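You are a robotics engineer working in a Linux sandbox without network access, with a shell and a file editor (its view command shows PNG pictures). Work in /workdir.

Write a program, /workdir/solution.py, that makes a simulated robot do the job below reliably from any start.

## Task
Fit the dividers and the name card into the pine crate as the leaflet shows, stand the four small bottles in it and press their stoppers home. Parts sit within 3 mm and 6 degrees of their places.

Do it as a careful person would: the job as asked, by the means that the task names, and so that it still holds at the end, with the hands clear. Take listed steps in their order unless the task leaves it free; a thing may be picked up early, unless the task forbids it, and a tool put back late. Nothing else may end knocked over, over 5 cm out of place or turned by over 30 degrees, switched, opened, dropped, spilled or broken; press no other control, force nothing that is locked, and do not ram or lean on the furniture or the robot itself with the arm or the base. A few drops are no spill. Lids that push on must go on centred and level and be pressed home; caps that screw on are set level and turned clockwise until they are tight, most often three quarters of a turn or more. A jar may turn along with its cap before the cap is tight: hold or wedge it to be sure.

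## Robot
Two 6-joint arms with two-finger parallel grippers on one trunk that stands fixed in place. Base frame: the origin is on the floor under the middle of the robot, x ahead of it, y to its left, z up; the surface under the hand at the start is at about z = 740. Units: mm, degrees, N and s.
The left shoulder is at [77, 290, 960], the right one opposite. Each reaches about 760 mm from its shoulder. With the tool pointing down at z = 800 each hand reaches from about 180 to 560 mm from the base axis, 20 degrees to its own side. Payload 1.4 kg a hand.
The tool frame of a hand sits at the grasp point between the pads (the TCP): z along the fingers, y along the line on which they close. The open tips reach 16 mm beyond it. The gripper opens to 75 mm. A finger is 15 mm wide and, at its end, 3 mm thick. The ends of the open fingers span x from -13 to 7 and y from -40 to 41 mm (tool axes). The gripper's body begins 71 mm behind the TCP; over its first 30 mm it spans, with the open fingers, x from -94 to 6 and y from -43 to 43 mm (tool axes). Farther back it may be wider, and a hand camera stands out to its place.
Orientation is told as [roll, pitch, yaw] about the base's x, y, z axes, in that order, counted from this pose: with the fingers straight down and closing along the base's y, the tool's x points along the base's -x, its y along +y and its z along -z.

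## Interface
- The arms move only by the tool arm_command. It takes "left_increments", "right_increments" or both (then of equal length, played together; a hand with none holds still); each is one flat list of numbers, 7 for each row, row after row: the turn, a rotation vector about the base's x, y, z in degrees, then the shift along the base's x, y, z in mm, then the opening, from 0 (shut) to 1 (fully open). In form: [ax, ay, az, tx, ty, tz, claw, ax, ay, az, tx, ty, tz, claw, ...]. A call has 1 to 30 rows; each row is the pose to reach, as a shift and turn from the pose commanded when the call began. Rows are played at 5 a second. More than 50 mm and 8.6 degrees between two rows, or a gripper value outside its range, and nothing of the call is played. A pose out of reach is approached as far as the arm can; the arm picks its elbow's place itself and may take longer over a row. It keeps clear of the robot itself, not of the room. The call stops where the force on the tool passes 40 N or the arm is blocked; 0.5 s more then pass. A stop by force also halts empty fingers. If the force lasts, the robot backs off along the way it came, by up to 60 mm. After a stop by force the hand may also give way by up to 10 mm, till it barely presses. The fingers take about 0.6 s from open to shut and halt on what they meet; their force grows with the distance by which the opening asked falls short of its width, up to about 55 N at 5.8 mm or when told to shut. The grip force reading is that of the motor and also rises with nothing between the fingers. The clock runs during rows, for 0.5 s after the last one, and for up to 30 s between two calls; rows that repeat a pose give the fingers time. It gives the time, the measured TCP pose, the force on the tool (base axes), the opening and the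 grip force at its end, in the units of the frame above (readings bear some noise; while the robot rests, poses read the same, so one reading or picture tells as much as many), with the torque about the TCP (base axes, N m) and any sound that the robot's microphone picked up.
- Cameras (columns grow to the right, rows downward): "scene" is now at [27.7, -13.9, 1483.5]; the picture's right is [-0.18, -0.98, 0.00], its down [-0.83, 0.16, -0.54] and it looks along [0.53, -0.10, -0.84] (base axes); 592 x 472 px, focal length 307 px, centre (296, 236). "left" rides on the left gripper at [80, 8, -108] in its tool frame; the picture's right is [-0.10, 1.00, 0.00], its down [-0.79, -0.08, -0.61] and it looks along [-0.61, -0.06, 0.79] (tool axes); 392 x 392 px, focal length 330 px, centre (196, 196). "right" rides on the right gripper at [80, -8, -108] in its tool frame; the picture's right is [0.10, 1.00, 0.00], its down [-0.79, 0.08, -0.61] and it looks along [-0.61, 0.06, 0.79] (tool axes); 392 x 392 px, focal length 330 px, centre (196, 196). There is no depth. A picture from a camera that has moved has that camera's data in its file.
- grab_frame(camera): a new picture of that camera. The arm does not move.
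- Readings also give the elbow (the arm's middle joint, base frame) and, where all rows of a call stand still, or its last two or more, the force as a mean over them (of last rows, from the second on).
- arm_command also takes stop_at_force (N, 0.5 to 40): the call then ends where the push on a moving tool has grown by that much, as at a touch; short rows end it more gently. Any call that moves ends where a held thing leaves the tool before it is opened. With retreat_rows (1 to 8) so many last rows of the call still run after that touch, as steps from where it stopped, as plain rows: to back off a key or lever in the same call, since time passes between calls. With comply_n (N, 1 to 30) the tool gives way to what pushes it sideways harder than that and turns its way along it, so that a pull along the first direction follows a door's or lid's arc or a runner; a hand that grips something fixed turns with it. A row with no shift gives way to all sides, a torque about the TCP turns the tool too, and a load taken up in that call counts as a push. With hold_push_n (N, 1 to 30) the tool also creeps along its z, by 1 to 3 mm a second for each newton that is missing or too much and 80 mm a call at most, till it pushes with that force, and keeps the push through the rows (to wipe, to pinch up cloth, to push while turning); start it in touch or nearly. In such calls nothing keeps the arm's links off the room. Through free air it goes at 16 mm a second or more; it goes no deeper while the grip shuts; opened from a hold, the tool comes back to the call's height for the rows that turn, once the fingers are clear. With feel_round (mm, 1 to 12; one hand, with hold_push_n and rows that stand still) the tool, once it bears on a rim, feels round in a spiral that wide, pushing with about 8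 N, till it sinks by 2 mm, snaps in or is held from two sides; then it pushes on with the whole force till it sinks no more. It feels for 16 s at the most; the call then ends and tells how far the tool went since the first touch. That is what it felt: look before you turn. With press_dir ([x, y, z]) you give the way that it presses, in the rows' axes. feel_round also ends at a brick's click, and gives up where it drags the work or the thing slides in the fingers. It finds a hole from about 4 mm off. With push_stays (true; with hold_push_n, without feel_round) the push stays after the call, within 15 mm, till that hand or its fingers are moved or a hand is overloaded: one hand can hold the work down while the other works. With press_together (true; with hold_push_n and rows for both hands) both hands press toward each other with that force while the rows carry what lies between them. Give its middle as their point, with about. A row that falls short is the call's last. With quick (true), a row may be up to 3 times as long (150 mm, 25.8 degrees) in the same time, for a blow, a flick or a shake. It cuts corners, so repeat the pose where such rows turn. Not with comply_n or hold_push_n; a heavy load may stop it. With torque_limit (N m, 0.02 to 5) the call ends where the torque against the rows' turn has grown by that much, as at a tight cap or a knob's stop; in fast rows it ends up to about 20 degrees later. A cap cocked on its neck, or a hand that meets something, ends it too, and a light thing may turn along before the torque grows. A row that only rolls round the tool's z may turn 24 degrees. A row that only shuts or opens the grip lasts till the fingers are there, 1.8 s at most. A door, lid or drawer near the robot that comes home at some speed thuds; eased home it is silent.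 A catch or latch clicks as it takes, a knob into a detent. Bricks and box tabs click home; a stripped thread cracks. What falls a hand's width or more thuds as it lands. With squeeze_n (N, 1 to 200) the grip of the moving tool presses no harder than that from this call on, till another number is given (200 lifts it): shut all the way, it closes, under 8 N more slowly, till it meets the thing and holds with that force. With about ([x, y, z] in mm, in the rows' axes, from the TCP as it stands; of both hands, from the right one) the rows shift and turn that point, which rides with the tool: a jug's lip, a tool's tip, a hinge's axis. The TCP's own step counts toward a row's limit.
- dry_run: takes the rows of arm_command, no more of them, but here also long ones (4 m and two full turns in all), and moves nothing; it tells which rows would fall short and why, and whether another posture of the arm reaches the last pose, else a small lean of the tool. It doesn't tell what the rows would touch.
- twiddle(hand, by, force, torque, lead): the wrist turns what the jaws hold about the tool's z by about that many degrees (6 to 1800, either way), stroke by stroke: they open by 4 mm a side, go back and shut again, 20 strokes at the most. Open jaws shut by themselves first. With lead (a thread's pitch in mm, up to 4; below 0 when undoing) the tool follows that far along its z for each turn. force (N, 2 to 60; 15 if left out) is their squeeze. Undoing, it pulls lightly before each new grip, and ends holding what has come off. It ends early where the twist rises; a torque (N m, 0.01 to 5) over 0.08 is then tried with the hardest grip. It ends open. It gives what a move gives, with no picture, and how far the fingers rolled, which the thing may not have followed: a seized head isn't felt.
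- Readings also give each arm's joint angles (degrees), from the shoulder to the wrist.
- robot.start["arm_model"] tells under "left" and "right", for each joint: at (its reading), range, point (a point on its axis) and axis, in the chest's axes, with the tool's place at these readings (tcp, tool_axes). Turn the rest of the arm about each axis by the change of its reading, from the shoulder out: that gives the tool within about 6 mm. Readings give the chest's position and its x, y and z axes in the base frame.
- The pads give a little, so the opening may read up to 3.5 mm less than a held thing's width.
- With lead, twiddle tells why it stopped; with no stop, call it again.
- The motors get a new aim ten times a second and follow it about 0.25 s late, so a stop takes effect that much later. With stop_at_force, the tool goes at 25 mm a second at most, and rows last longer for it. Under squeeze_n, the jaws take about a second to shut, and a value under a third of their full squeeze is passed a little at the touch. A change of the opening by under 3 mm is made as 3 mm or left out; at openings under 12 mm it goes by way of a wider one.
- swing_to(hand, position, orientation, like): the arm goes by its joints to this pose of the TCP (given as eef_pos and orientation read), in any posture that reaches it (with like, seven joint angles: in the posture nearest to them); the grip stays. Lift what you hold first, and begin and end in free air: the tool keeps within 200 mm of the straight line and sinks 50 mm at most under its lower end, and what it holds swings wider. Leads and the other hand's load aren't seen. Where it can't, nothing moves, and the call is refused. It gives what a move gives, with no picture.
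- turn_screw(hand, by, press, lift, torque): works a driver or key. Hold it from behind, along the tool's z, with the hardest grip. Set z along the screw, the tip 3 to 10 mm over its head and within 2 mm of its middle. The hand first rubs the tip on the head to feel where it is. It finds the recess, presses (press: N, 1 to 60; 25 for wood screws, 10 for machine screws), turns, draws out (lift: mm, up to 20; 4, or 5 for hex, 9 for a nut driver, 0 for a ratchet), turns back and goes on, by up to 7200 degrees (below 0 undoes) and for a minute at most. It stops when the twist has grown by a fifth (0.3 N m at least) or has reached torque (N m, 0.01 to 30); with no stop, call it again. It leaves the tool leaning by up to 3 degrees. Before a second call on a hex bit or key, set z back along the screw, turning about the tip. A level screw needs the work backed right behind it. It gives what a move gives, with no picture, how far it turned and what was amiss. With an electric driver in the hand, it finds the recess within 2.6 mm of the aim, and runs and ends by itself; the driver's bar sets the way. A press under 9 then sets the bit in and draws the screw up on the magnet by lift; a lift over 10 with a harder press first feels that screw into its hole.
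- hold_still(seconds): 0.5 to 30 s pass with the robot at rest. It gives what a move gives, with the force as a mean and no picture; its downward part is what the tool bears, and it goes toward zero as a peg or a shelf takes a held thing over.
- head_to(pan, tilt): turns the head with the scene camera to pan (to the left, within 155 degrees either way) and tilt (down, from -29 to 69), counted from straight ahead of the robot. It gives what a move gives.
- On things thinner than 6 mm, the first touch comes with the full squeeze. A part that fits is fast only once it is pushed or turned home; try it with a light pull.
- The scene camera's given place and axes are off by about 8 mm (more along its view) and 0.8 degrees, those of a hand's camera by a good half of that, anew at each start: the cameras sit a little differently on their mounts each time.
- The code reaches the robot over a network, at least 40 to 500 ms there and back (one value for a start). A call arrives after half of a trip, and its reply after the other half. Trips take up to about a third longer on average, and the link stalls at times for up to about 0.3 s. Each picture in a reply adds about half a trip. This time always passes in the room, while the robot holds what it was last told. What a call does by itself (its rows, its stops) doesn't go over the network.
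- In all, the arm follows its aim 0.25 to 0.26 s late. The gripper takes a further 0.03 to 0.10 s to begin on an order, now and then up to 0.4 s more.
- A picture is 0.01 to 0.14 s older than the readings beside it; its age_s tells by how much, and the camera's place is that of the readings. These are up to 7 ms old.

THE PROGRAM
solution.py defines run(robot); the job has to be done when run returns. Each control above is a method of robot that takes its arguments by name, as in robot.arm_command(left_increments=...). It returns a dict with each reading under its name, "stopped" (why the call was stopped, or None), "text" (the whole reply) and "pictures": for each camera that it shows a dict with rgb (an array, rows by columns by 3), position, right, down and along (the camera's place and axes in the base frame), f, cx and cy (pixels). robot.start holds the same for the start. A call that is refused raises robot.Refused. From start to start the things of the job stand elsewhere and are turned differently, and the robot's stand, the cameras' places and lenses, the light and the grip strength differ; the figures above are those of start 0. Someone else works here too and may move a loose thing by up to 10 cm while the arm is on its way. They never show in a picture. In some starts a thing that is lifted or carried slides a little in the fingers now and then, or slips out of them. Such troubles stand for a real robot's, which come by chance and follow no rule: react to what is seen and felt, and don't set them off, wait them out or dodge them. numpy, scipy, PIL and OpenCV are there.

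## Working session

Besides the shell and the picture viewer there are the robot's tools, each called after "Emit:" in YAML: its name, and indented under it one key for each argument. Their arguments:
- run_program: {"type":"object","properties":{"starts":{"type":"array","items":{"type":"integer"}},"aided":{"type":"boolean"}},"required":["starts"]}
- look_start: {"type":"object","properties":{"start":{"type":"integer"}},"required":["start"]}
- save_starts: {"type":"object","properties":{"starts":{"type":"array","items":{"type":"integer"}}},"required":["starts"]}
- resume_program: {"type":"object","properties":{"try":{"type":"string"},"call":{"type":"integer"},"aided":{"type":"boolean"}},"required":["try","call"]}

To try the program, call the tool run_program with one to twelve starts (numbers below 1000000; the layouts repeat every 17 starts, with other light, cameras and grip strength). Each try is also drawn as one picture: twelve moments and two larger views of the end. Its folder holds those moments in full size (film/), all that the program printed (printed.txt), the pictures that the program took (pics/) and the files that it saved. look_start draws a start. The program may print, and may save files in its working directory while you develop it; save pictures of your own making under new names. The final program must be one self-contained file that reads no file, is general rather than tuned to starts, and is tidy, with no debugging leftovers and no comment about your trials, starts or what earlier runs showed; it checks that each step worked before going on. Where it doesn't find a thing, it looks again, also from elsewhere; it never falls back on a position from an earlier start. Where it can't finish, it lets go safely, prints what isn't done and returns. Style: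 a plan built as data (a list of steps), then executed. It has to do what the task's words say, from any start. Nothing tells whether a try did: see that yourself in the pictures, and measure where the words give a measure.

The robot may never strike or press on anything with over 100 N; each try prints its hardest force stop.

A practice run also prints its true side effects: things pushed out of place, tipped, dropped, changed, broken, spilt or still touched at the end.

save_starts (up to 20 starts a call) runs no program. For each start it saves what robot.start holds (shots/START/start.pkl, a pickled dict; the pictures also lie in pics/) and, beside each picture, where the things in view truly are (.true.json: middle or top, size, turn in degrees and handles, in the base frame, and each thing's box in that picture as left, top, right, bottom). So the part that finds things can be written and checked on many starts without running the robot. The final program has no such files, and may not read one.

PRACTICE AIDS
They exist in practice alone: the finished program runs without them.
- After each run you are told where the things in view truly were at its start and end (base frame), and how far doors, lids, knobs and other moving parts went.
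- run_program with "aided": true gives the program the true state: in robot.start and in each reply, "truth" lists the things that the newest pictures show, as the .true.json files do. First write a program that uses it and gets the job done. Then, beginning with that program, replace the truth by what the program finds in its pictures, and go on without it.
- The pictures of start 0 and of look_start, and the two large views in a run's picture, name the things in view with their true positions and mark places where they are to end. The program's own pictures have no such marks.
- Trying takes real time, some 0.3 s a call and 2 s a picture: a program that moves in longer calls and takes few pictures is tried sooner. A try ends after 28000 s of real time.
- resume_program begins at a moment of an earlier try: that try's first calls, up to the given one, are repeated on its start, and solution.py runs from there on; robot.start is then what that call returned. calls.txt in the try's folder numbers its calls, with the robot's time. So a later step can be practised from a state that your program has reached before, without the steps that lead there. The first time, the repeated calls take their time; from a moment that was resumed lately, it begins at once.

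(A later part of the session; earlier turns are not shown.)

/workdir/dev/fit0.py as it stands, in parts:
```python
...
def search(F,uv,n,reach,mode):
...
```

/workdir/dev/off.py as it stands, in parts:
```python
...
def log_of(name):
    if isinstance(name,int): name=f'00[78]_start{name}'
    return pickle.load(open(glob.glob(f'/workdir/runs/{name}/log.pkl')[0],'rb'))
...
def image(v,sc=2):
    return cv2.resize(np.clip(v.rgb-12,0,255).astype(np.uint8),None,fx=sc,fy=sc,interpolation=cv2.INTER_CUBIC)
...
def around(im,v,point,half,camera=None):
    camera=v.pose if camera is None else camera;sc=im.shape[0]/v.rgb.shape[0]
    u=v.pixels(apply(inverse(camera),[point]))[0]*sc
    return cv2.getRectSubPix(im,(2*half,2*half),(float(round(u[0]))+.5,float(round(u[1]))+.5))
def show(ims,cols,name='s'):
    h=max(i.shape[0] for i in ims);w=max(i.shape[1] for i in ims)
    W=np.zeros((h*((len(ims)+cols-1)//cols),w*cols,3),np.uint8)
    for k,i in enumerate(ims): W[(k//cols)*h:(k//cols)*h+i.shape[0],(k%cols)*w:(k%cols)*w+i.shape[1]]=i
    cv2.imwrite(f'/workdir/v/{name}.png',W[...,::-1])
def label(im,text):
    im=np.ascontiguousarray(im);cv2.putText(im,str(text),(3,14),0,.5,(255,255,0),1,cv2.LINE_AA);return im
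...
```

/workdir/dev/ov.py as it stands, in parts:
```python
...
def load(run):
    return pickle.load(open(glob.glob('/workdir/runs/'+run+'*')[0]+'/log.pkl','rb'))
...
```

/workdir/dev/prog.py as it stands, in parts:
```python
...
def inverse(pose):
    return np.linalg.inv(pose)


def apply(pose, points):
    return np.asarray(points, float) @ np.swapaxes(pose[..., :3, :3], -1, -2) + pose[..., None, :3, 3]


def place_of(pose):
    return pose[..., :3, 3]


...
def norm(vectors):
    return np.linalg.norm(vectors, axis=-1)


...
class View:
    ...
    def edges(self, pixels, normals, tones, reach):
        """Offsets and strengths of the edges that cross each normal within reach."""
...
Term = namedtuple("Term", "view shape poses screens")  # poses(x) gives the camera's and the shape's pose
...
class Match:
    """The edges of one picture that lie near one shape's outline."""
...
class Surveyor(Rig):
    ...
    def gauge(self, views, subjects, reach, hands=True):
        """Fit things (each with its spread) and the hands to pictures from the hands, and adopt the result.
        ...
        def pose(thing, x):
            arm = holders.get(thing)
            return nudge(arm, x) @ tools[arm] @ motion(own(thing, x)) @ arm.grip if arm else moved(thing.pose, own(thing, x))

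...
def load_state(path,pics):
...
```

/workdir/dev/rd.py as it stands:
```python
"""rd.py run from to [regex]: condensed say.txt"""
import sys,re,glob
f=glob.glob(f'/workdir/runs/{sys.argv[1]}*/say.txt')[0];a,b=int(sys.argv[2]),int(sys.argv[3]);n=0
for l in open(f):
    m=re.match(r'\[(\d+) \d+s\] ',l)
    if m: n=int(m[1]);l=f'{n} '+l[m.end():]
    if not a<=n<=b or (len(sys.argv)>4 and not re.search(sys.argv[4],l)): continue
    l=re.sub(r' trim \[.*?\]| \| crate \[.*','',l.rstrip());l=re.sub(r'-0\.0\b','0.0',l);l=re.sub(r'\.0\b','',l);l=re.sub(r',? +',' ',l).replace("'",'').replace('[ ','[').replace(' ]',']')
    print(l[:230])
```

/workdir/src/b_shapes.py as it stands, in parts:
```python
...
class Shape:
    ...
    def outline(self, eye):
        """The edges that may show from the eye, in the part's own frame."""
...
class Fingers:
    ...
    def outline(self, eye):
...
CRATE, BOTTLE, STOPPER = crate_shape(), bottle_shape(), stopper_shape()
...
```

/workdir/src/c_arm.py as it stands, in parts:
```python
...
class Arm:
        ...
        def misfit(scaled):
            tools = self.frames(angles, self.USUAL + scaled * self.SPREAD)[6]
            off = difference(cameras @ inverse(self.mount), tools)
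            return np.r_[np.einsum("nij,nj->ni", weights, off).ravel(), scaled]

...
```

```bash
cd /workdir/dev; cat > t22.py <<'E'
from off import *
def pics(run):
    log=log_of(run);return log
def state(run,tag):
    log=log_of(run) if not hasattr(state,'c') or state.c[0]!=run else state.c[1];state.c=(run,log)
    f=glob.glob(f'/workdir/runs/{run}/st/{tag}*.pkl')[0]
    return load_state(f,lambda i:log[i[0]][2]['pictures'][i[1]] if i else None)
if __name__=='__main__':
    ims=[]
    for tag in sys.argv[2:]:
        job,views,subjects,reach,hands=state(sys.argv[1],tag)
        t=list(subjects)[0]
        for v in views:
            im=image(v,4);ims.append(label(around(im,v,apply(t.pose,[(0,0,17)])[0],170),tag))
    show(ims,4)
E
python3 t22.py 009_start37 352 357 375 427; ls ../runs/009_start37/st | tr '\n' ' ' | tail -c 900
```

```text
auge.pkl 277_step.pkl 282_gauge.pkl 284_gauge.pkl 286_gauge.pkl 289_gauge.pkl 294_gauge.pkl 299_gauge.pkl 303_gauge.pkl 306_gauge.pkl 309_gauge.pkl 312_gauge.pkl 317_gauge.pkl 317_step.pkl 324_gauge.pkl 327_gauge.pkl 331_gauge.pkl 334_gauge.pkl 338_gauge.pkl 342_gauge.pkl 345_gauge.pkl 349_gauge.pkl 352_gauge.pkl 357_gauge.pkl 375_gauge.pkl 375_step.pkl 379_gauge.pkl 381_gauge.pkl 383_gauge.pkl 386_gauge.pkl 390_gauge.pkl 395_gauge.pkl 400_gauge.pkl 404_gauge.pkl 407_gauge.pkl 412_gauge.pkl 430_gauge.pkl 430_step.pkl 434_gauge.pkl 436_gauge.pkl 438_gauge.pkl 441_gauge.pkl 445_gauge.pkl 450_gauge.pkl 454_gauge.pkl 459_gauge.pkl 462_gauge.pkl 466_gauge.pkl 470_gauge.pkl 473_gauge.pkl 478_gauge.pkl 496_gauge.pkl 496_step.pkl 499_gauge.pkl 501_gauge.pkl 503_gauge.pkl 506_gauge.pkl 511_gauge.pkl 516_gauge.pkl 519_gauge.pkl 524_gauge.pkl 528_gauge.pkl 531_gauge.pkl 536_gauge.pkl 555_gauge.pkl Traceback (most recent call last):
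  File "/workdir/dev/t22.py", line 11, in <module>
    job,views,subjects,reach,hands=state(sys.argv[1],tag)
    ^^^^^^^^^^^^^^^^^^^^^^^^^^^^^^
ValueError: not enough values to unpack (expected 5, got 1)
```

```bash
cd /workdir/dev; python3 t22.py 009_start37 352_g 357_g 375_g 412_g 430_g 555_g
```

```text
(no output)
```

View /workdir/v/s.png

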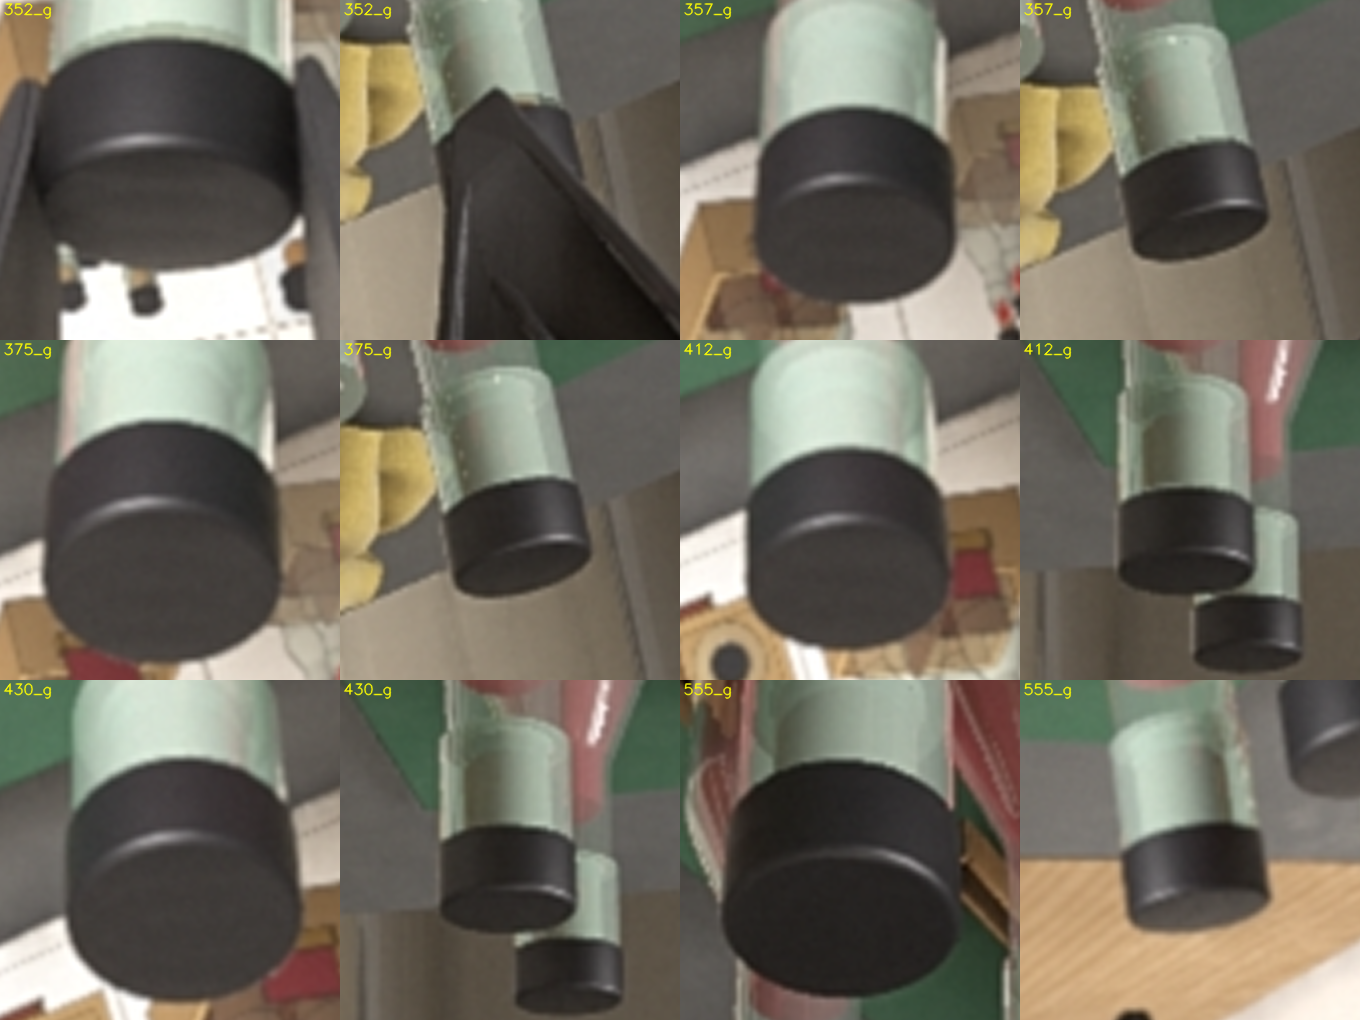

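```bash
cd /workdir/dev; cat > ev.py <<'E'
"""offline re-run of saved gauge calls, against the truth"""
from off import *
import prog,os,re
_c={}
def getlog(run):
    if _c.get('run')!=run: _c.update(run=run,log=log_of(run))
    return _c['log']
def base_of(run):
    return int(os.path.basename(sorted(glob.glob(f'/workdir/runs/{run}/st/*_step.pkl'))[0])[:3]) if getlog(run)[0][2].get('time_s',0)>1 else 0
def state(run,tag):
    log=getlog(run);f=glob.glob(f'/workdir/runs/{run}/st/{tag}*.pkl')[0]
    return load_state(f,lambda i:log[i[0]][2]['pictures'][i[1]] if i else None)
def tags(run,kind='gauge'): return sorted((os.path.basename(f)[:-4] for f in glob.glob(f'/workdir/runs/{run}/st/*_{kind}.pkl')),key=lambda t:int(t.split('_')[0]))
def origin(run):
    if _c.get('o',(None,))[0]!=run:
        _c['o']=(run,next(np.array(t['centre'])+(5,0,-35) for n,k,o in getlog(run) for t in o.get('truth') or [] if 'bottle crate' in t['name']))
    return _c['o'][1]
def truth_at(run,n):
    log=getlog(run);T=[];n-=base_of(run)
    while log[n][0]=='grab_frame': T+=[t for t in log[n][2]['truth'] if 'centre' in t];n-=1
    return T
def middle(job,thing):
    top=max(s.pose[2,3]+s.half[2] for s in thing.shape.solids)
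    return apply(inverse(job.crate.pose)@thing.pose,[(0,0,top/2)])[0]
def error(run,n,job,thing):
    key={'bottle':'wine bottle'}.get(thing.name,thing.name);m=middle(job,thing);o=origin(run)
    T=[t for t in truth_at(run,n) if key in t['name']]
    if not T: return None,None
    t=min(T,key=lambda t:norm(t['centre']-o-m))
    return (m-(t['centre']-o),t) if norm(t['centre']-o-m)<25 else (None,None)
if __name__=='__main__':
  for run in sys.argv[2:]:
    line='';last=None
    for tag in tags(run):
        job,views,subjects,reach,hands=state(run,tag);n=int(tag.split('_')[0]);th=list(subjects)[0]
        if not hands or not re.search(sys.argv[1],th.name): continue
        if last is not None and n-last>15 and th in [a.held for a in job.arms]: line+='\n'
        last=n;ok=job.gauge(views,subjects,reach,hands);e,t=error(run,n,job,th)
        line+=f' {n}'+('' if ok else '!')+(':?' if e is None else ':(%.1f %.1f %.1f)'%tuple(e))+('' if e is None or th.name!='stopper' or th in [a.held for a in job.arms] else 'z%d'%t['centre'][2])
    print(run,'\n'+line)
E
python3 ev.py 'stopper' 009_start37 009_start39 009_start46; python3 ev.py 'bottle' 009_start37 009_start39 009_start41 009_start46
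```

```text
009_start37 
 338:(0.3 0.9 -1.1) 342:(0.3 0.2 -1.6) 345:(0.4 -1.0 -1.1) 349:(-0.3 -0.7 -1.5) 352:(-0.5 -1.0 -1.0) 357:(0.9 -0.6 -1.1)z946 375:(0.8 -0.7 -1.0)z945 390:(1.4 2.6 -1.1) 395:(-0.3 1.4 -0.5) 400:(-0.2 1.0 -0.9) 404:(0.1 1.7 -2.3) 407:(-0.3 1.8 -1.5) 412:(-0.8 1.6 -1.9)z946 430:(0.4 1.7 -2.1)z945 445:(0.5 3.4 -1.1) 450:(0.3 0.9 -1.1) 454:(-0.0 1.1 -1.4) 459:(0.5 -0.5 -1.0) 462:(-0.0 -0.7 0.1) 466:(-0.6 -0.7 -0.5) 470:(-0.4 -0.2 0.1) 473:(-0.3 0.1 -0.0) 478:(-0.2 -0.4 -0.4)z946 496:(1.0 -0.1 -0.2)z945 511:(0.0 -1.6 -1.2) 516:(1.0 -1.7 -1.2) 519:(1.0 -1.2 -0.8) 524:(0.6 -1.2 -0.7) 528:(0.2 -1.1 -0.2) 531:(0.6 -1.2 -0.3) 536:(0.8 -0.6 -0.2)z946 555:(1.1 -0.6 -0.5)z945
009_start39 
 385:(0.3 2.0 -0.3) 389:(0.6 1.4 -0.3) 394:(0.4 1.3 0.6) 398:(0.9 1.0 -0.1) 401:(1.0 0.8 0.2) 406:(0.5 0.1 0.2)z946 424:(0.8 0.1 -0.1)z945 439:(0.3 3.7 -1.7) 444:(0.0 2.6 -1.6) 448:(0.6 2.0 -2.0) 452:(0.9 1.4 -1.7) 455:(1.0 1.8 -2.2) 460:(0.8 2.1 -1.2)z946 478:(0.7 2.0 -1.7)z945 493:(0.4 0.6 0.3) 496:(1.1 0.2 0.3) 501:(1.5 -0.1 -0.2) 505:(1.5 0.3 0.0) 508:(1.5 -0.3 -0.1) 513:(1.4 -0.5 0.1)z946 531:(2.0 0.0 -0.1)z945 546:(-0.1 -0.7 -0.1) 551:(-0.4 -1.1 0.3) 555:(0.2 -0.3 -0.0) 558:(-0.0 -0.8 0.2) 563:(0.4 -0.6 0.3)z946 581:(0.5 -0.4 0.3)z945
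009_start46 
 363:(1.0 0.7 -0.7) 368:(1.0 0.8 -1.2) 373:(1.5 1.0 -1.0) 377:(1.2 0.8 -1.2) 380:(0.8 1.2 -0.5) 385:(0.9 1.6 -0.6)z946 403:(1.2 1.5 -0.9)z945 418:(0.7 2.6 -2.0) 423:(-0.1 1.0 -2.5) 428:(0.2 1.2 -1.8) 433:(-0.3 0.6 -1.6) 437:(-0.6 0.7 -2.7) 442:(-0.0 0.8 -2.0) 446:(-0.1 0.8 -2.5) 449:(0.4 1.5 -2.2) 453:(-0.3 2.4 -3.1) 456:(0.4 1.5 -2.1) 460:(-0.3 0.6 -2.5)
009_start37 
 165:(-0.4 0.5 0.2) 170:(0.2 0.6 0.2) 175:(-0.6 0.9 0.1) 180:(0.3 1.4 -0.6) 184:(-0.4 1.1 -0.4) 187:(-0.1 1.2 -1.2) 190:(-0.3 0.9 -0.7) 193:(-0.4 0.5 -0.3) 198:(-0.7 0.5 -0.5)
 214:(-0.4 2.2 -0.7) 219:(-0.8 2.8 -1.0) 223:(-0.8 2.4 -0.8) 226:(-1.0 2.5 -1.5) 229:(-1.5 1.8 -1.1) 232:(-1.3 1.8 -1.2) 237:(-2.1 2.0 -1.6)
 254:(0.1 1.1 -1.3) 259:(-0.2 1.2 -1.4) 263:(0.2 0.4 -1.2) 266:(-0.6 0.0 -0.6) 269:(-0.4 -2.3 0.6) 272:(0.3 -2.2 0.1) 277:(0.1 -2.2 0.0)
 294:(-1.2 0.7 -0.1) 299:(-1.5 1.0 -0.7) 303:(-1.3 0.4 -0.4) 306:(-0.9 0.8 -0.3) 309:(-2.2 -0.5 -0.5) 312:(-1.6 -0.9 -0.6) 317:(-1.4 -1.2 -0.6)
009_start39 
 189:(-0.2 0.0 0.8) 194:(-0.7 0.8 1.2) 197:(-1.1 0.7 1.1) 201:(-0.7 0.4 0.9) 204:(-0.9 0.8 1.5) 207:(-0.7 0.5 0.9) 210:(-1.0 0.3 0.8) 215:(-0.7 -0.0 0.3)
 231:(-0.7 1.5 -0.7) 236:(-0.2 2.4 -0.7) 241:(-0.8 2.2 -0.6) 246:(-0.4 2.8 -1.0) 251:(-0.8 3.3 -0.0) 255:(-0.8 3.0 -1.2) 258:(-0.1 2.4 -1.1) 261:(-0.7 5.1 -1.3) 264:(-0.9 4.2 -0.8) 269:(-1.2 5.4 -1.3)
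 286:(0.0 -0.4 0.2) 291:(0.3 -1.8 -0.2) 296:(-0.1 -1.0 -0.2) 301:(-0.1 -1.7 0.2) 306:(-0.6 -1.9 -0.6) 310:(0.2 -1.5 -0.3) 313:(0.2 -1.8 0.1) 316:(0.2 -2.4 -1.1) 319:(-0.4 0.7 -0.1) 324:(0.1 1.0 -0.4) 338:(-0.0 -0.3 0.3) 343:(0.7 -0.2 0.9) 348:(-0.2 0.3 0.8) 352:(0.0 0.5 0.8) 355:(0.2 0.5 0.8) 358:(-0.4 0.0 0.6) 361:(-0.7 -0.2 0.8) 366:(-0.8 -0.4 0.9)
009_start41 
 181:(0.4 1.2 0.4) 186:(0.7 1.7 0.2) 191:(0.4 1.2 -0.6) 196:(0.8 0.9 -0.6) 201:(0.3 2.0 0.2) 205:(0.5 1.2 -0.7) 208:(0.7 1.1 -0.3) 211:(0.3 0.5 -0.4) 214:(0.1 1.0 -0.4) 219:(0.1 -1.3 -0.5) 234:(0.7 -0.3 0.4) 239:(0.9 -1.5 -0.6) 244:(0.6 -0.4 0.7) 249:(-2.2 2.1 1.3) 254:(-3.1 2.2 2.3) 258:(-3.0 1.9 2.3) 261:(-3.7 3.2 3.7) 264!:(-11.7 -1.8 3.7)
009_start46 
 173:(0.5 0.9 0.4) 178:(-0.1 1.2 0.2) 183:(0.4 1.4 -0.5) 187:(-0.3 1.1 0.2) 190:(-0.1 1.1 -0.3) 193:(-0.0 0.0 -0.5) 196:(-0.1 -0.7 -0.1) 201:(-0.8 -0.5 -0.2)
 217:(-0.5 1.7 -0.2) 222:(-0.9 1.0 -0.3) 227:(-0.4 1.5 0.1) 232:(-0.0 1.3 -0.0) 237:(-0.5 2.1 -0.3) 241:(-0.3 2.9 -1.2) 244:(-0.3 2.7 -1.0) 247:(-0.5 0.9 -0.5) 250:(-0.0 -1.4 0.1) 255:(0.2 -1.6 0.3)
 271:(-0.1 0.1 0.1) 276:(0.2 -0.1 0.9) 279:(0.3 0.4 0.6) 283:(0.2 -0.0 0.7) 286:(-0.4 0.3 0.1) 289:(-0.2 -0.3 0.4) 292:(-0.8 0.1 0.4) 297:(-0.2 -0.4 0.6) 312:(0.2 -0.8 0.0) 317:(0.2 -0.9 -0.1) 322:(1.0 -1.5 -0.6) 327:(1.1 -0.8 -0.4) 331:(0.7 -1.7 -0.1) 334:(1.4 -2.0 -0.8) 337:(0.3 -0.1 -0.1) 340:(-0.6 -0.2 0.1) 345:(-0.2 -0.3 0.2)
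```

```bash
cd /workdir; python3 - <<'E'
import cv2,numpy as np,pickle,re
a=[cv2.imread(f'runs/009_start41/dbg/{n}.jpg') for n in (249,)]+[cv2.imread('runs/009_start46/dbg/449.jpg')]
cv2.imwrite('v/s.png',np.vstack(a))
L=pickle.load(open('runs/009_start37/log.pkl','rb'))
keys=set()
for i,(n,k,o) in enumerate(L):
    for q in o:
        if q not in keys and i>3: print(i,n,q,str(o[q])[:100])
        keys.add(q)
    if 'sound' in o['text'] or 'heard' in o['text']: print(i,[l for l in o['text'].splitlines() if 'sound' in l or 'heard' in l])
E
python3 dev/rd.py 009_start41 225 264 | cut -c1-200 | head -32
```

```text
365 arm_command heard snap
365 ['heard: snap']
419 ['heard: snap']
485 ['heard: snap']
545 ['heard: snap']
226 gauge [bottle] n [[91 89 129]] sup [0.69] x [[-0.3 0.3 0 1.4 -0.6 -1.3]]
226 grip off [0.14 0.33 -0.28 -0.61 -0.45 1.31]
227 closed 26.6 [0.02 -0.12 -0.65]
228 lifted 26.6 [-3.68 0.35 -7.85]
229 gauge [bottle] n [[110]] sup [0.93] x [[-0.2 0.4 0.2 -0.5 -0.1 0.4]]
231 observer 137 0.9411764705882353 0.97 [-172. 200. 137.]
234 gauge [bottle crate] n [[105 89] [0 38]] sup [0.76 0.95] x [[0.1 -0.1 0 -0.5 0 -0.3] [0 0.2 0 -0.3 0.4 -0.8] [-0.3 0 0.3 -0.5 -0.1 0.5]]
234 truth bottle [-295. 26. 98.] tilt 1 yaw -46 | mine [26.7 -37.3 187.4] lean 1.3 yaw 39.3
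234 offset [[-6.1 1.4 84.5]] lag [-4.22 -4.51 -4.63] F [-0.3 -0.1 -3.6]
239 gauge [bottle crate] n [[101 96] [0 37]] sup [0.69 0.95] x [[0 0 0.1 0 -0.3 -0.1] [0.1 0.1 0 -0.2 1.2 0.3] [0.1 0.1 -0.1 -0.2 0.2 0.1]]
239 truth bottle [-293. 29. 92.] tilt 0 yaw -46 | mine [28.9 -35.5 180.4] lean 0.6 yaw 40
239 offset [[-2.4 0.2 77.4]] lag [-1.55 -2.63 -1.9] F [-6.3 -6.1 -7.1]
244 gauge [bottle crate] n [[100 99] [0 36]] sup [0.67 0.95] x [[0 -0.1 0.1 -0.4 0 0.1] [0 0.2 0 -0.7 0 -1.9] [0 0.1 0 0.2 0 -0.2]]
244 truth bottle [-293. 27. 89.] tilt 1 yaw -46 | mine [28.6 -36.4 178.7] lean 0.5 yaw 39.9
244 offset [[-3 -0.2 75.7]] lag [-0.27 -1.67 -1.4] F [8.1 6.7 1.4]
249 gauge [bottle crate] n [[103 84] [0 35]] sup [0.74 0.95] x [[-0.1 0.1 0.1 1.5 -2.4 -1.2] [0.1 0.2 0 -2.6 2.1 2.5] [0.2 -0.5 -0.2 0.5 0.1 0.1]]
249 truth bottle [-291. 28. 92.] tilt 1 yaw -41 | mine [27.8 -32.9 182.3] lean 0.1 yaw 40
249 offset [[-0.6 2.6 79.3]] lag [-0.61 -0.79 -1.78] F [2.8 1.2 -2.6]
254 gauge [bottle crate] n [[106 99] [0 36]] sup [0.71 0.97] x [[0.1 0.1 0 -0.1 -0.1 0.3] [-0.1 0.1 0 -0.8 -0.1 1.2] [-0.1 -0.1 0.1 -0.4 0 0.4]]
254 truth bottle [-289. 26. 88.] tilt 1 yaw -41 | mine [28.9 -34.8 179.3] lean 0.2 yaw 39.8
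254 offset [[-1.3 0.6 76.3]] lag [-0.89 -1.1 -3.8] F [-3.5 -2.4 -5.9]
255 offset [[0.8 -0.6 80.3]] lag [0.97 0.1 7.27] F [-7.1 -5.7 -6.4]
256 offset [[-0.4 -1.2 67.6]] lag [0.48 -1.23 1.65] F [-6.6 -5.4 -7.5]
258 gauge [bottle crate] n [[101 88] [0 35]] sup [0.66 0.95] x [[0.1 0.1 0 0 -0.3 0.2] [-0.1 0.1 0 -0.7 0.6 0.7] [0 -0.2 0 -0.2 0.1 0.2]]
258 truth bottle [-288. 26. 80.] tilt 1 yaw -41 | mine [30. -35.1 171.3] lean 0.4 yaw 40
258 offset [[0.2 -0.3 68.3]] lag [0.48 -1.23 1.66] F [-6.6 -5.4 -7.5]
259 offset [[4.5 0.5 64.5]] lag [3.07 3.27 10.46] F [1.7 1.4 0.6]
261 gauge [bottle crate] n [[99 85] [0 38]] sup [0.65 0.95] x [[0 0 0.1 -0.3 0.1 0.2] [-0.1 0.1 0 -0.1 0.1 1.3] [0 0.2 0 0 0 0]]
261 truth bottle [-286. 27. 76.] tilt 1 yaw -41 | mine [31.3 -32.8 168.7] lean 1 yaw 40.1
261 offset [[3.7 0.5 65.7]] lag [3.09 3.29 10.44] F [1.7 1.4 0.6]
262 offset [[34.9 1.5 65.2]] lag [25.6 23.79 57.25] F [-3.7 -3. 3.1]
264 gauge [bottle crate] n [[49 28] [0 45]] sup [0.3 0.85] x [[0 -0.1 -0.1 -0.1 0.1 0.2] [0 0 0 0.8 0.7 1] [0.3 1.1 -0.2 1.5 0 -0.6]]
```

View /workdir/v/s.png

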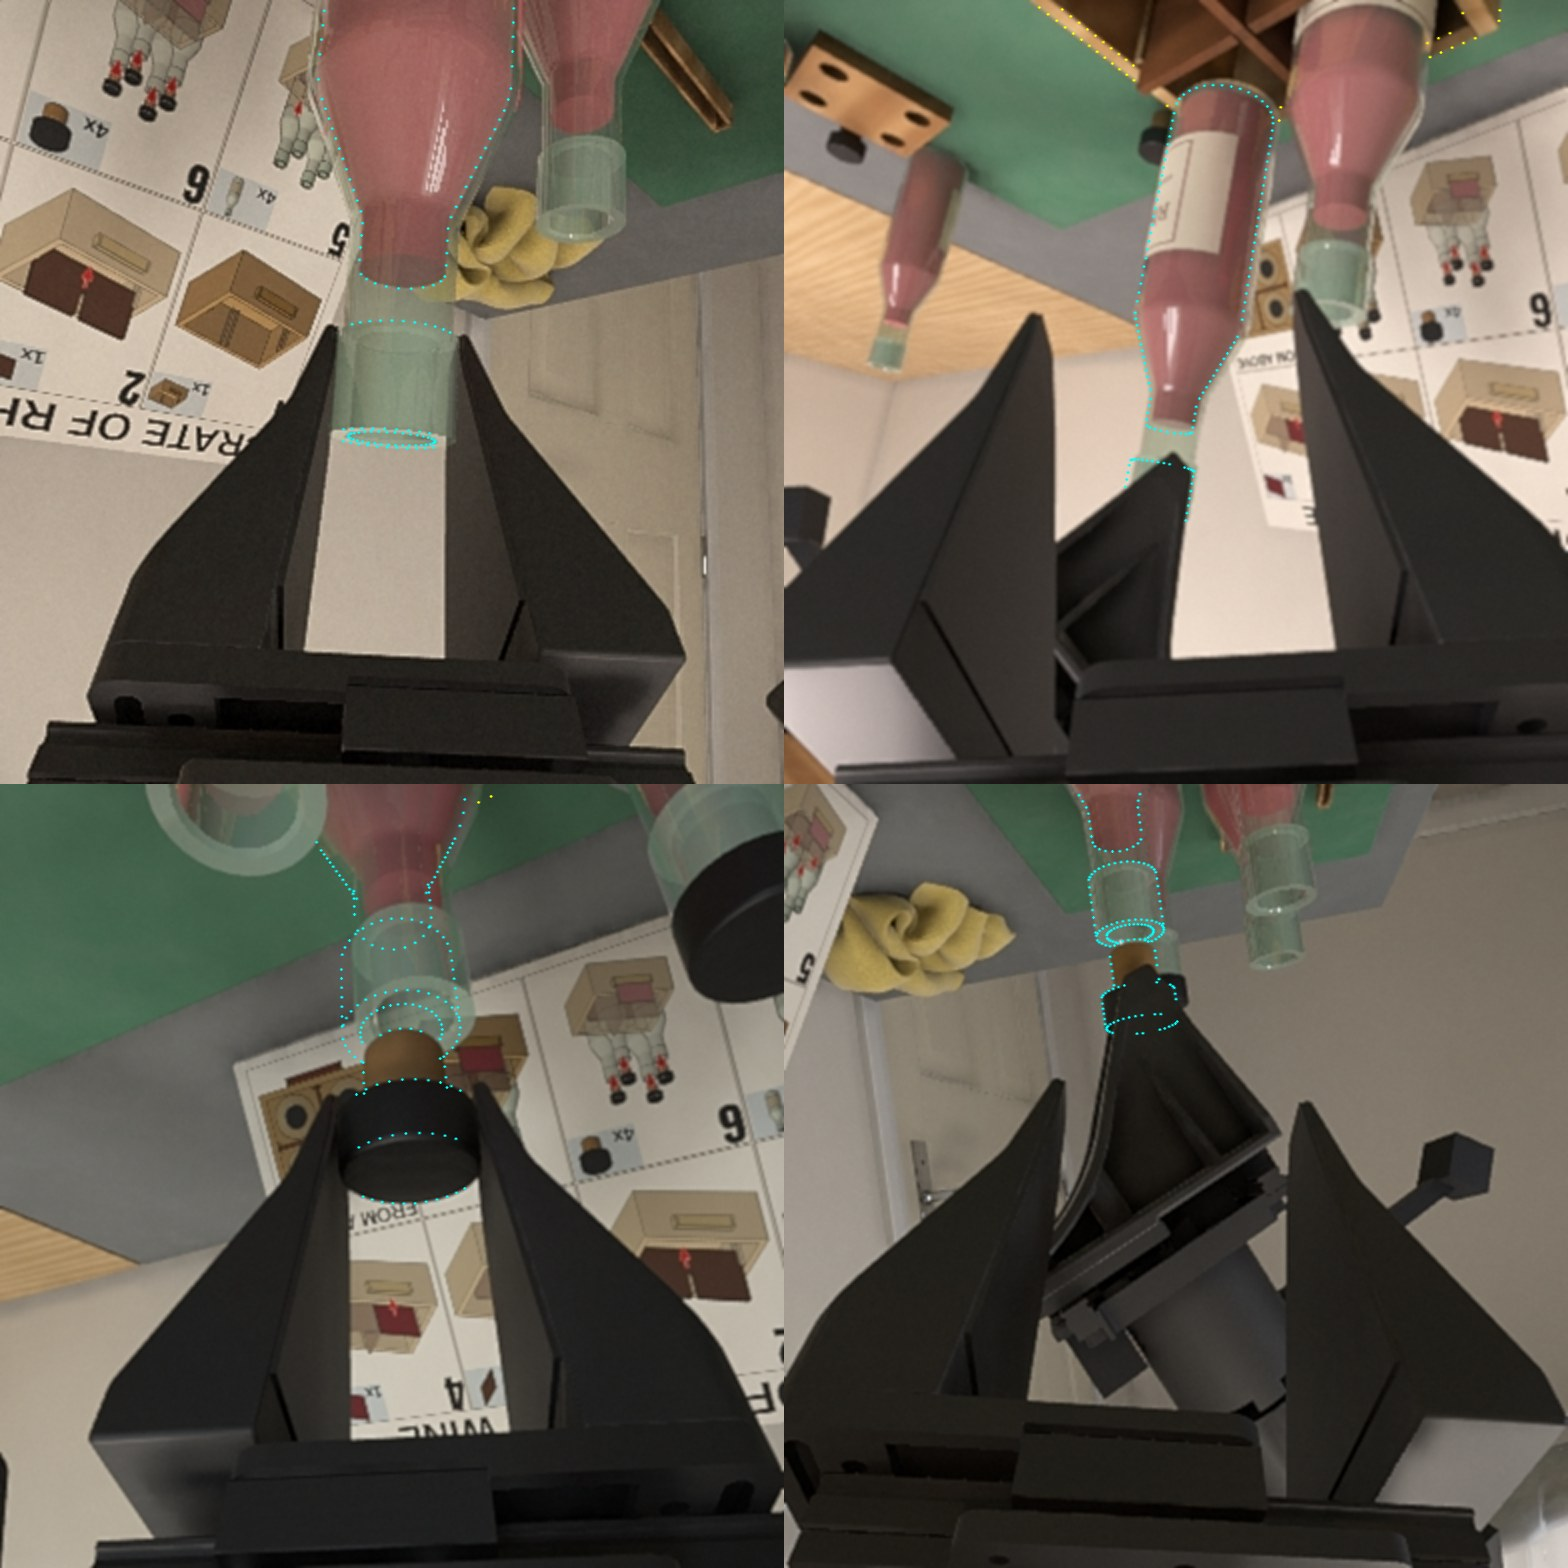

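```bash
cd /workdir/dev; cat > t23.py <<'E'
# residuals of the bottle and stopper models by feature, after joint fits that agree with the truth
from ev import *
import collections
R=collections.defaultdict(list);got=[]
prog.DEBUG=lambda views,items: got.append(items)
for run in ('009_start37','009_start39','009_start41','009_start46'):
    for tag in tags(run):
        job,views,subjects,reach,hands=state(run,tag);n=int(tag.split('_')[0]);th=list(subjects)[0]
        if th.shape not in (BOTTLE,STOPPER): continue
        if not job.gauge(views,subjects,reach,hands): continue
        for shape,(cam,pose),screens,v in got[-1]:
            m=Match(Term(v,shape,lambda x:(cam,pose),screens),None,1.3)
            if len(m.points)<10: continue
            m.reach=3;m.offsets,m.strengths=v.edges(m.pixels,m.normals,m.tones,3)
            gap,found=m.misfit(np.zeros(len(m.points)),1.0)
            d=norm(apply(inverse(cam)@pose,m.points))
            o=shape.outline(place_of(inverse(inverse(cam)@pose)))
            for p,g,f,dd in zip(m.points,gap,found,d):
                k=np.argmin(norm(o.points-p));flank=abs(o.along[k,2])>.1
                if shape is CRATE: key=('crate','vert' if flank else ('foot' if p[2]<5 else 'out' if max(abs(p[0])-65,abs(p[1])-74)>0 else 'in'),'x' if abs(o.along[k,1])>.5 else 'y',bool(o.rim[k]))
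                else: key=('B' if shape is BOTTLE else 'S','flank' if flank else 'ring',int(p[2]//25*25) if flank and p[2]<100 else round(p[2]) if not flank else int(p[2]//6*6),round(norm(p[:2])) if not flank else 0,bool(o.rim[k]))
                R[key].append((g*dd/v.focal,f,dd,g))
for k in sorted(R,key=str):
    a=np.array(R[k]);f=a[:,1]>0;near=f&(a[:,2]<200);far=f&(a[:,2]>=200)
    q=lambda s:'%5.2f (%5.2f %5.2f) n%d'%(*np.percentile(a[s,0],[50,25,75]),s.sum()) if s.sum()>20 else '-'
    print(k,'found %.2f hit %.2f'%(f.mean(),(f&(abs(a[:,3])<1)).mean()),'near',q(near),'far',q(far))
E
python3 t23.py
```

```text
('B', 'flank', 0, 0, True) found 0.99 hit 0.71 near - far  0.14 (-0.22  0.75) n748
('B', 'flank', 102, 0, True) found 0.98 hit 0.75 near  0.12 (-0.21  0.40) n278 far -0.04 (-0.28  0.31) n499
('B', 'flank', 108, 0, True) found 0.98 hit 0.74 near  0.20 (-0.07  0.48) n581 far  0.09 (-0.14  0.45) n1017
('B', 'flank', 114, 0, True) found 0.97 hit 0.75 near  0.24 (-0.03  0.49) n603 far  0.09 (-0.16  0.38) n1057
('B', 'flank', 120, 0, True) found 0.97 hit 0.77 near  0.23 ( 0.01  0.47) n630 far  0.10 (-0.14  0.38) n1064
('B', 'flank', 126, 0, True) found 0.96 hit 0.77 near  0.18 (-0.04  0.42) n1033 far  0.04 (-0.25  0.32) n1507
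('B', 'flank', 132, 0, True) found 0.95 hit 0.75 near  0.20 ( 0.00  0.44) n724 far  0.10 (-0.13  0.44) n992
('B', 'flank', 138, 0, True) found 0.96 hit 0.77 near  0.22 ( 0.04  0.44) n396 far  0.18 (-0.00  0.50) n473
('B', 'flank', 144, 0, True) found 0.96 hit 0.83 near  0.06 (-0.09  0.23) n872 far  0.02 (-0.15  0.25) n876
('B', 'flank', 150, 0, True) found 0.95 hit 0.80 near -0.03 (-0.22  0.17) n455 far -0.10 (-0.28  0.17) n409
('B', 'flank', 168, 0, True) found 0.95 hit 0.76 near  0.01 (-0.28  0.22) n609 far  0.03 (-0.22  0.29) n634
('B', 'flank', 174, 0, True) found 0.95 hit 0.75 near  0.01 (-0.34  0.22) n616 far  0.10 (-0.05  0.31) n590
('B', 'flank', 180, 0, True) found 0.95 hit 0.73 near -0.01 (-0.42  0.19) n621 far  0.15 (-0.01  0.44) n541
('B', 'flank', 186, 0, True) found 0.94 hit 0.69 near  0.03 (-0.27  0.20) n297 far  0.17 (-0.04  0.47) n265
('B', 'flank', 25, 0, True) found 0.88 hit 0.51 near - far  0.10 (-0.30  1.35) n938
('B', 'flank', 50, 0, True) found 0.90 hit 0.52 near - far  0.08 (-0.40  1.00) n1576
('B', 'flank', 75, 0, True) found 0.98 hit 0.74 near -0.04 (-0.32  0.22) n593 far -0.03 (-0.34  0.32) n2331
('B', 'flank', 96, 0, True) found 0.99 hit 0.77 near -0.02 (-0.27  0.14) n270 far -0.01 (-0.29  0.36) n385
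('B', 'ring', 105, 23, True) found 0.97 hit 0.72 near -0.00 (-0.25  0.31) n533 far  0.06 (-0.28  0.49) n560
('B', 'ring', 152, 10, True) found 0.88 hit 0.71 near -0.09 (-0.30  0.03) n1982 far -0.14 (-0.43  0.04) n1946
('B', 'ring', 168, 13, True) found 0.93 hit 0.76 near  0.00 (-0.09  0.10) n3699 far -0.03 (-0.36  0.16) n2287
('B', 'ring', 190, 13, False) found 0.91 hit 0.71 near  0.04 (-0.06  0.20) n3350 far  0.24 (-0.01  1.05) n1497
('B', 'ring', 190, 13, True) found 0.90 hit 0.71 near  0.00 (-0.18  0.16) n3234 far  0.03 (-0.21  0.26) n1337
('B', 'ring', 190, 9, False) found 0.92 hit 0.48 near  0.13 (-0.39  0.47) n3901 far  0.30 (-0.67  1.03) n950
('B', 'ring', 190, 9, True) found 0.87 hit 0.62 near -0.17 (-0.38  0.02) n3868 far -0.15 (-0.82  0.19) n1595
('B', 'ring', 4, 23, True) found 0.99 hit 0.89 near - far  0.00 (-0.11  0.19) n1105
('S', 'flank', 0, 0, True) found 0.95 hit 0.79 near -0.07 (-0.25  0.04) n888 far -0.10 (-0.31  0.03) n905
('S', 'flank', 25, 0, True) found 0.97 hit 0.80 near -0.17 (-0.38 -0.04) n438 far -0.05 (-0.19  0.02) n376
('S', 'ring', 0, 7, True) found 0.99 hit 0.66 near -0.23 (-0.60 -0.03) n306 far -0.60 (-0.90 -0.20) n345
('S', 'ring', 19, 14, True) found 0.98 hit 0.87 near  0.01 (-0.06  0.10) n1958 far  0.01 (-0.21  0.17) n1016
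('S', 'ring', 31, 14, False) found 0.91 hit 0.56 near  0.07 (-0.22  0.44) n1830 far  0.07 (-0.66  0.84) n696
('S', 'ring', 31, 14, True) found 0.90 hit 0.80 near -0.00 (-0.09  0.06) n1952 far  0.03 (-0.10  0.14) n888
('crate', 'in', 'x', False) found 0.99 hit 0.92 near - far -0.04 (-0.21  0.10) n2648
('crate', 'in', 'x', True) found 1.00 hit 0.96 near - far -0.04 (-0.16  0.07) n444
('crate', 'in', 'y', False) found 0.99 hit 0.98 near - far -0.23 (-0.44 -0.01) n1356
('crate', 'in', 'y', True) found 1.00 hit 0.98 near - far  0.01 (-0.06  0.07) n954
('crate', 'out', 'x', True) found 0.98 hit 0.82 near - far -0.02 (-0.23  0.10) n4421
('crate', 'out', 'y', True) found 0.94 hit 0.93 near - far  0.07 (-0.02  0.18) n1779
('crate', 'vert', 'y', True) found 0.99 hit 0.93 near - far -0.02 (-0.13  0.08) n918
```

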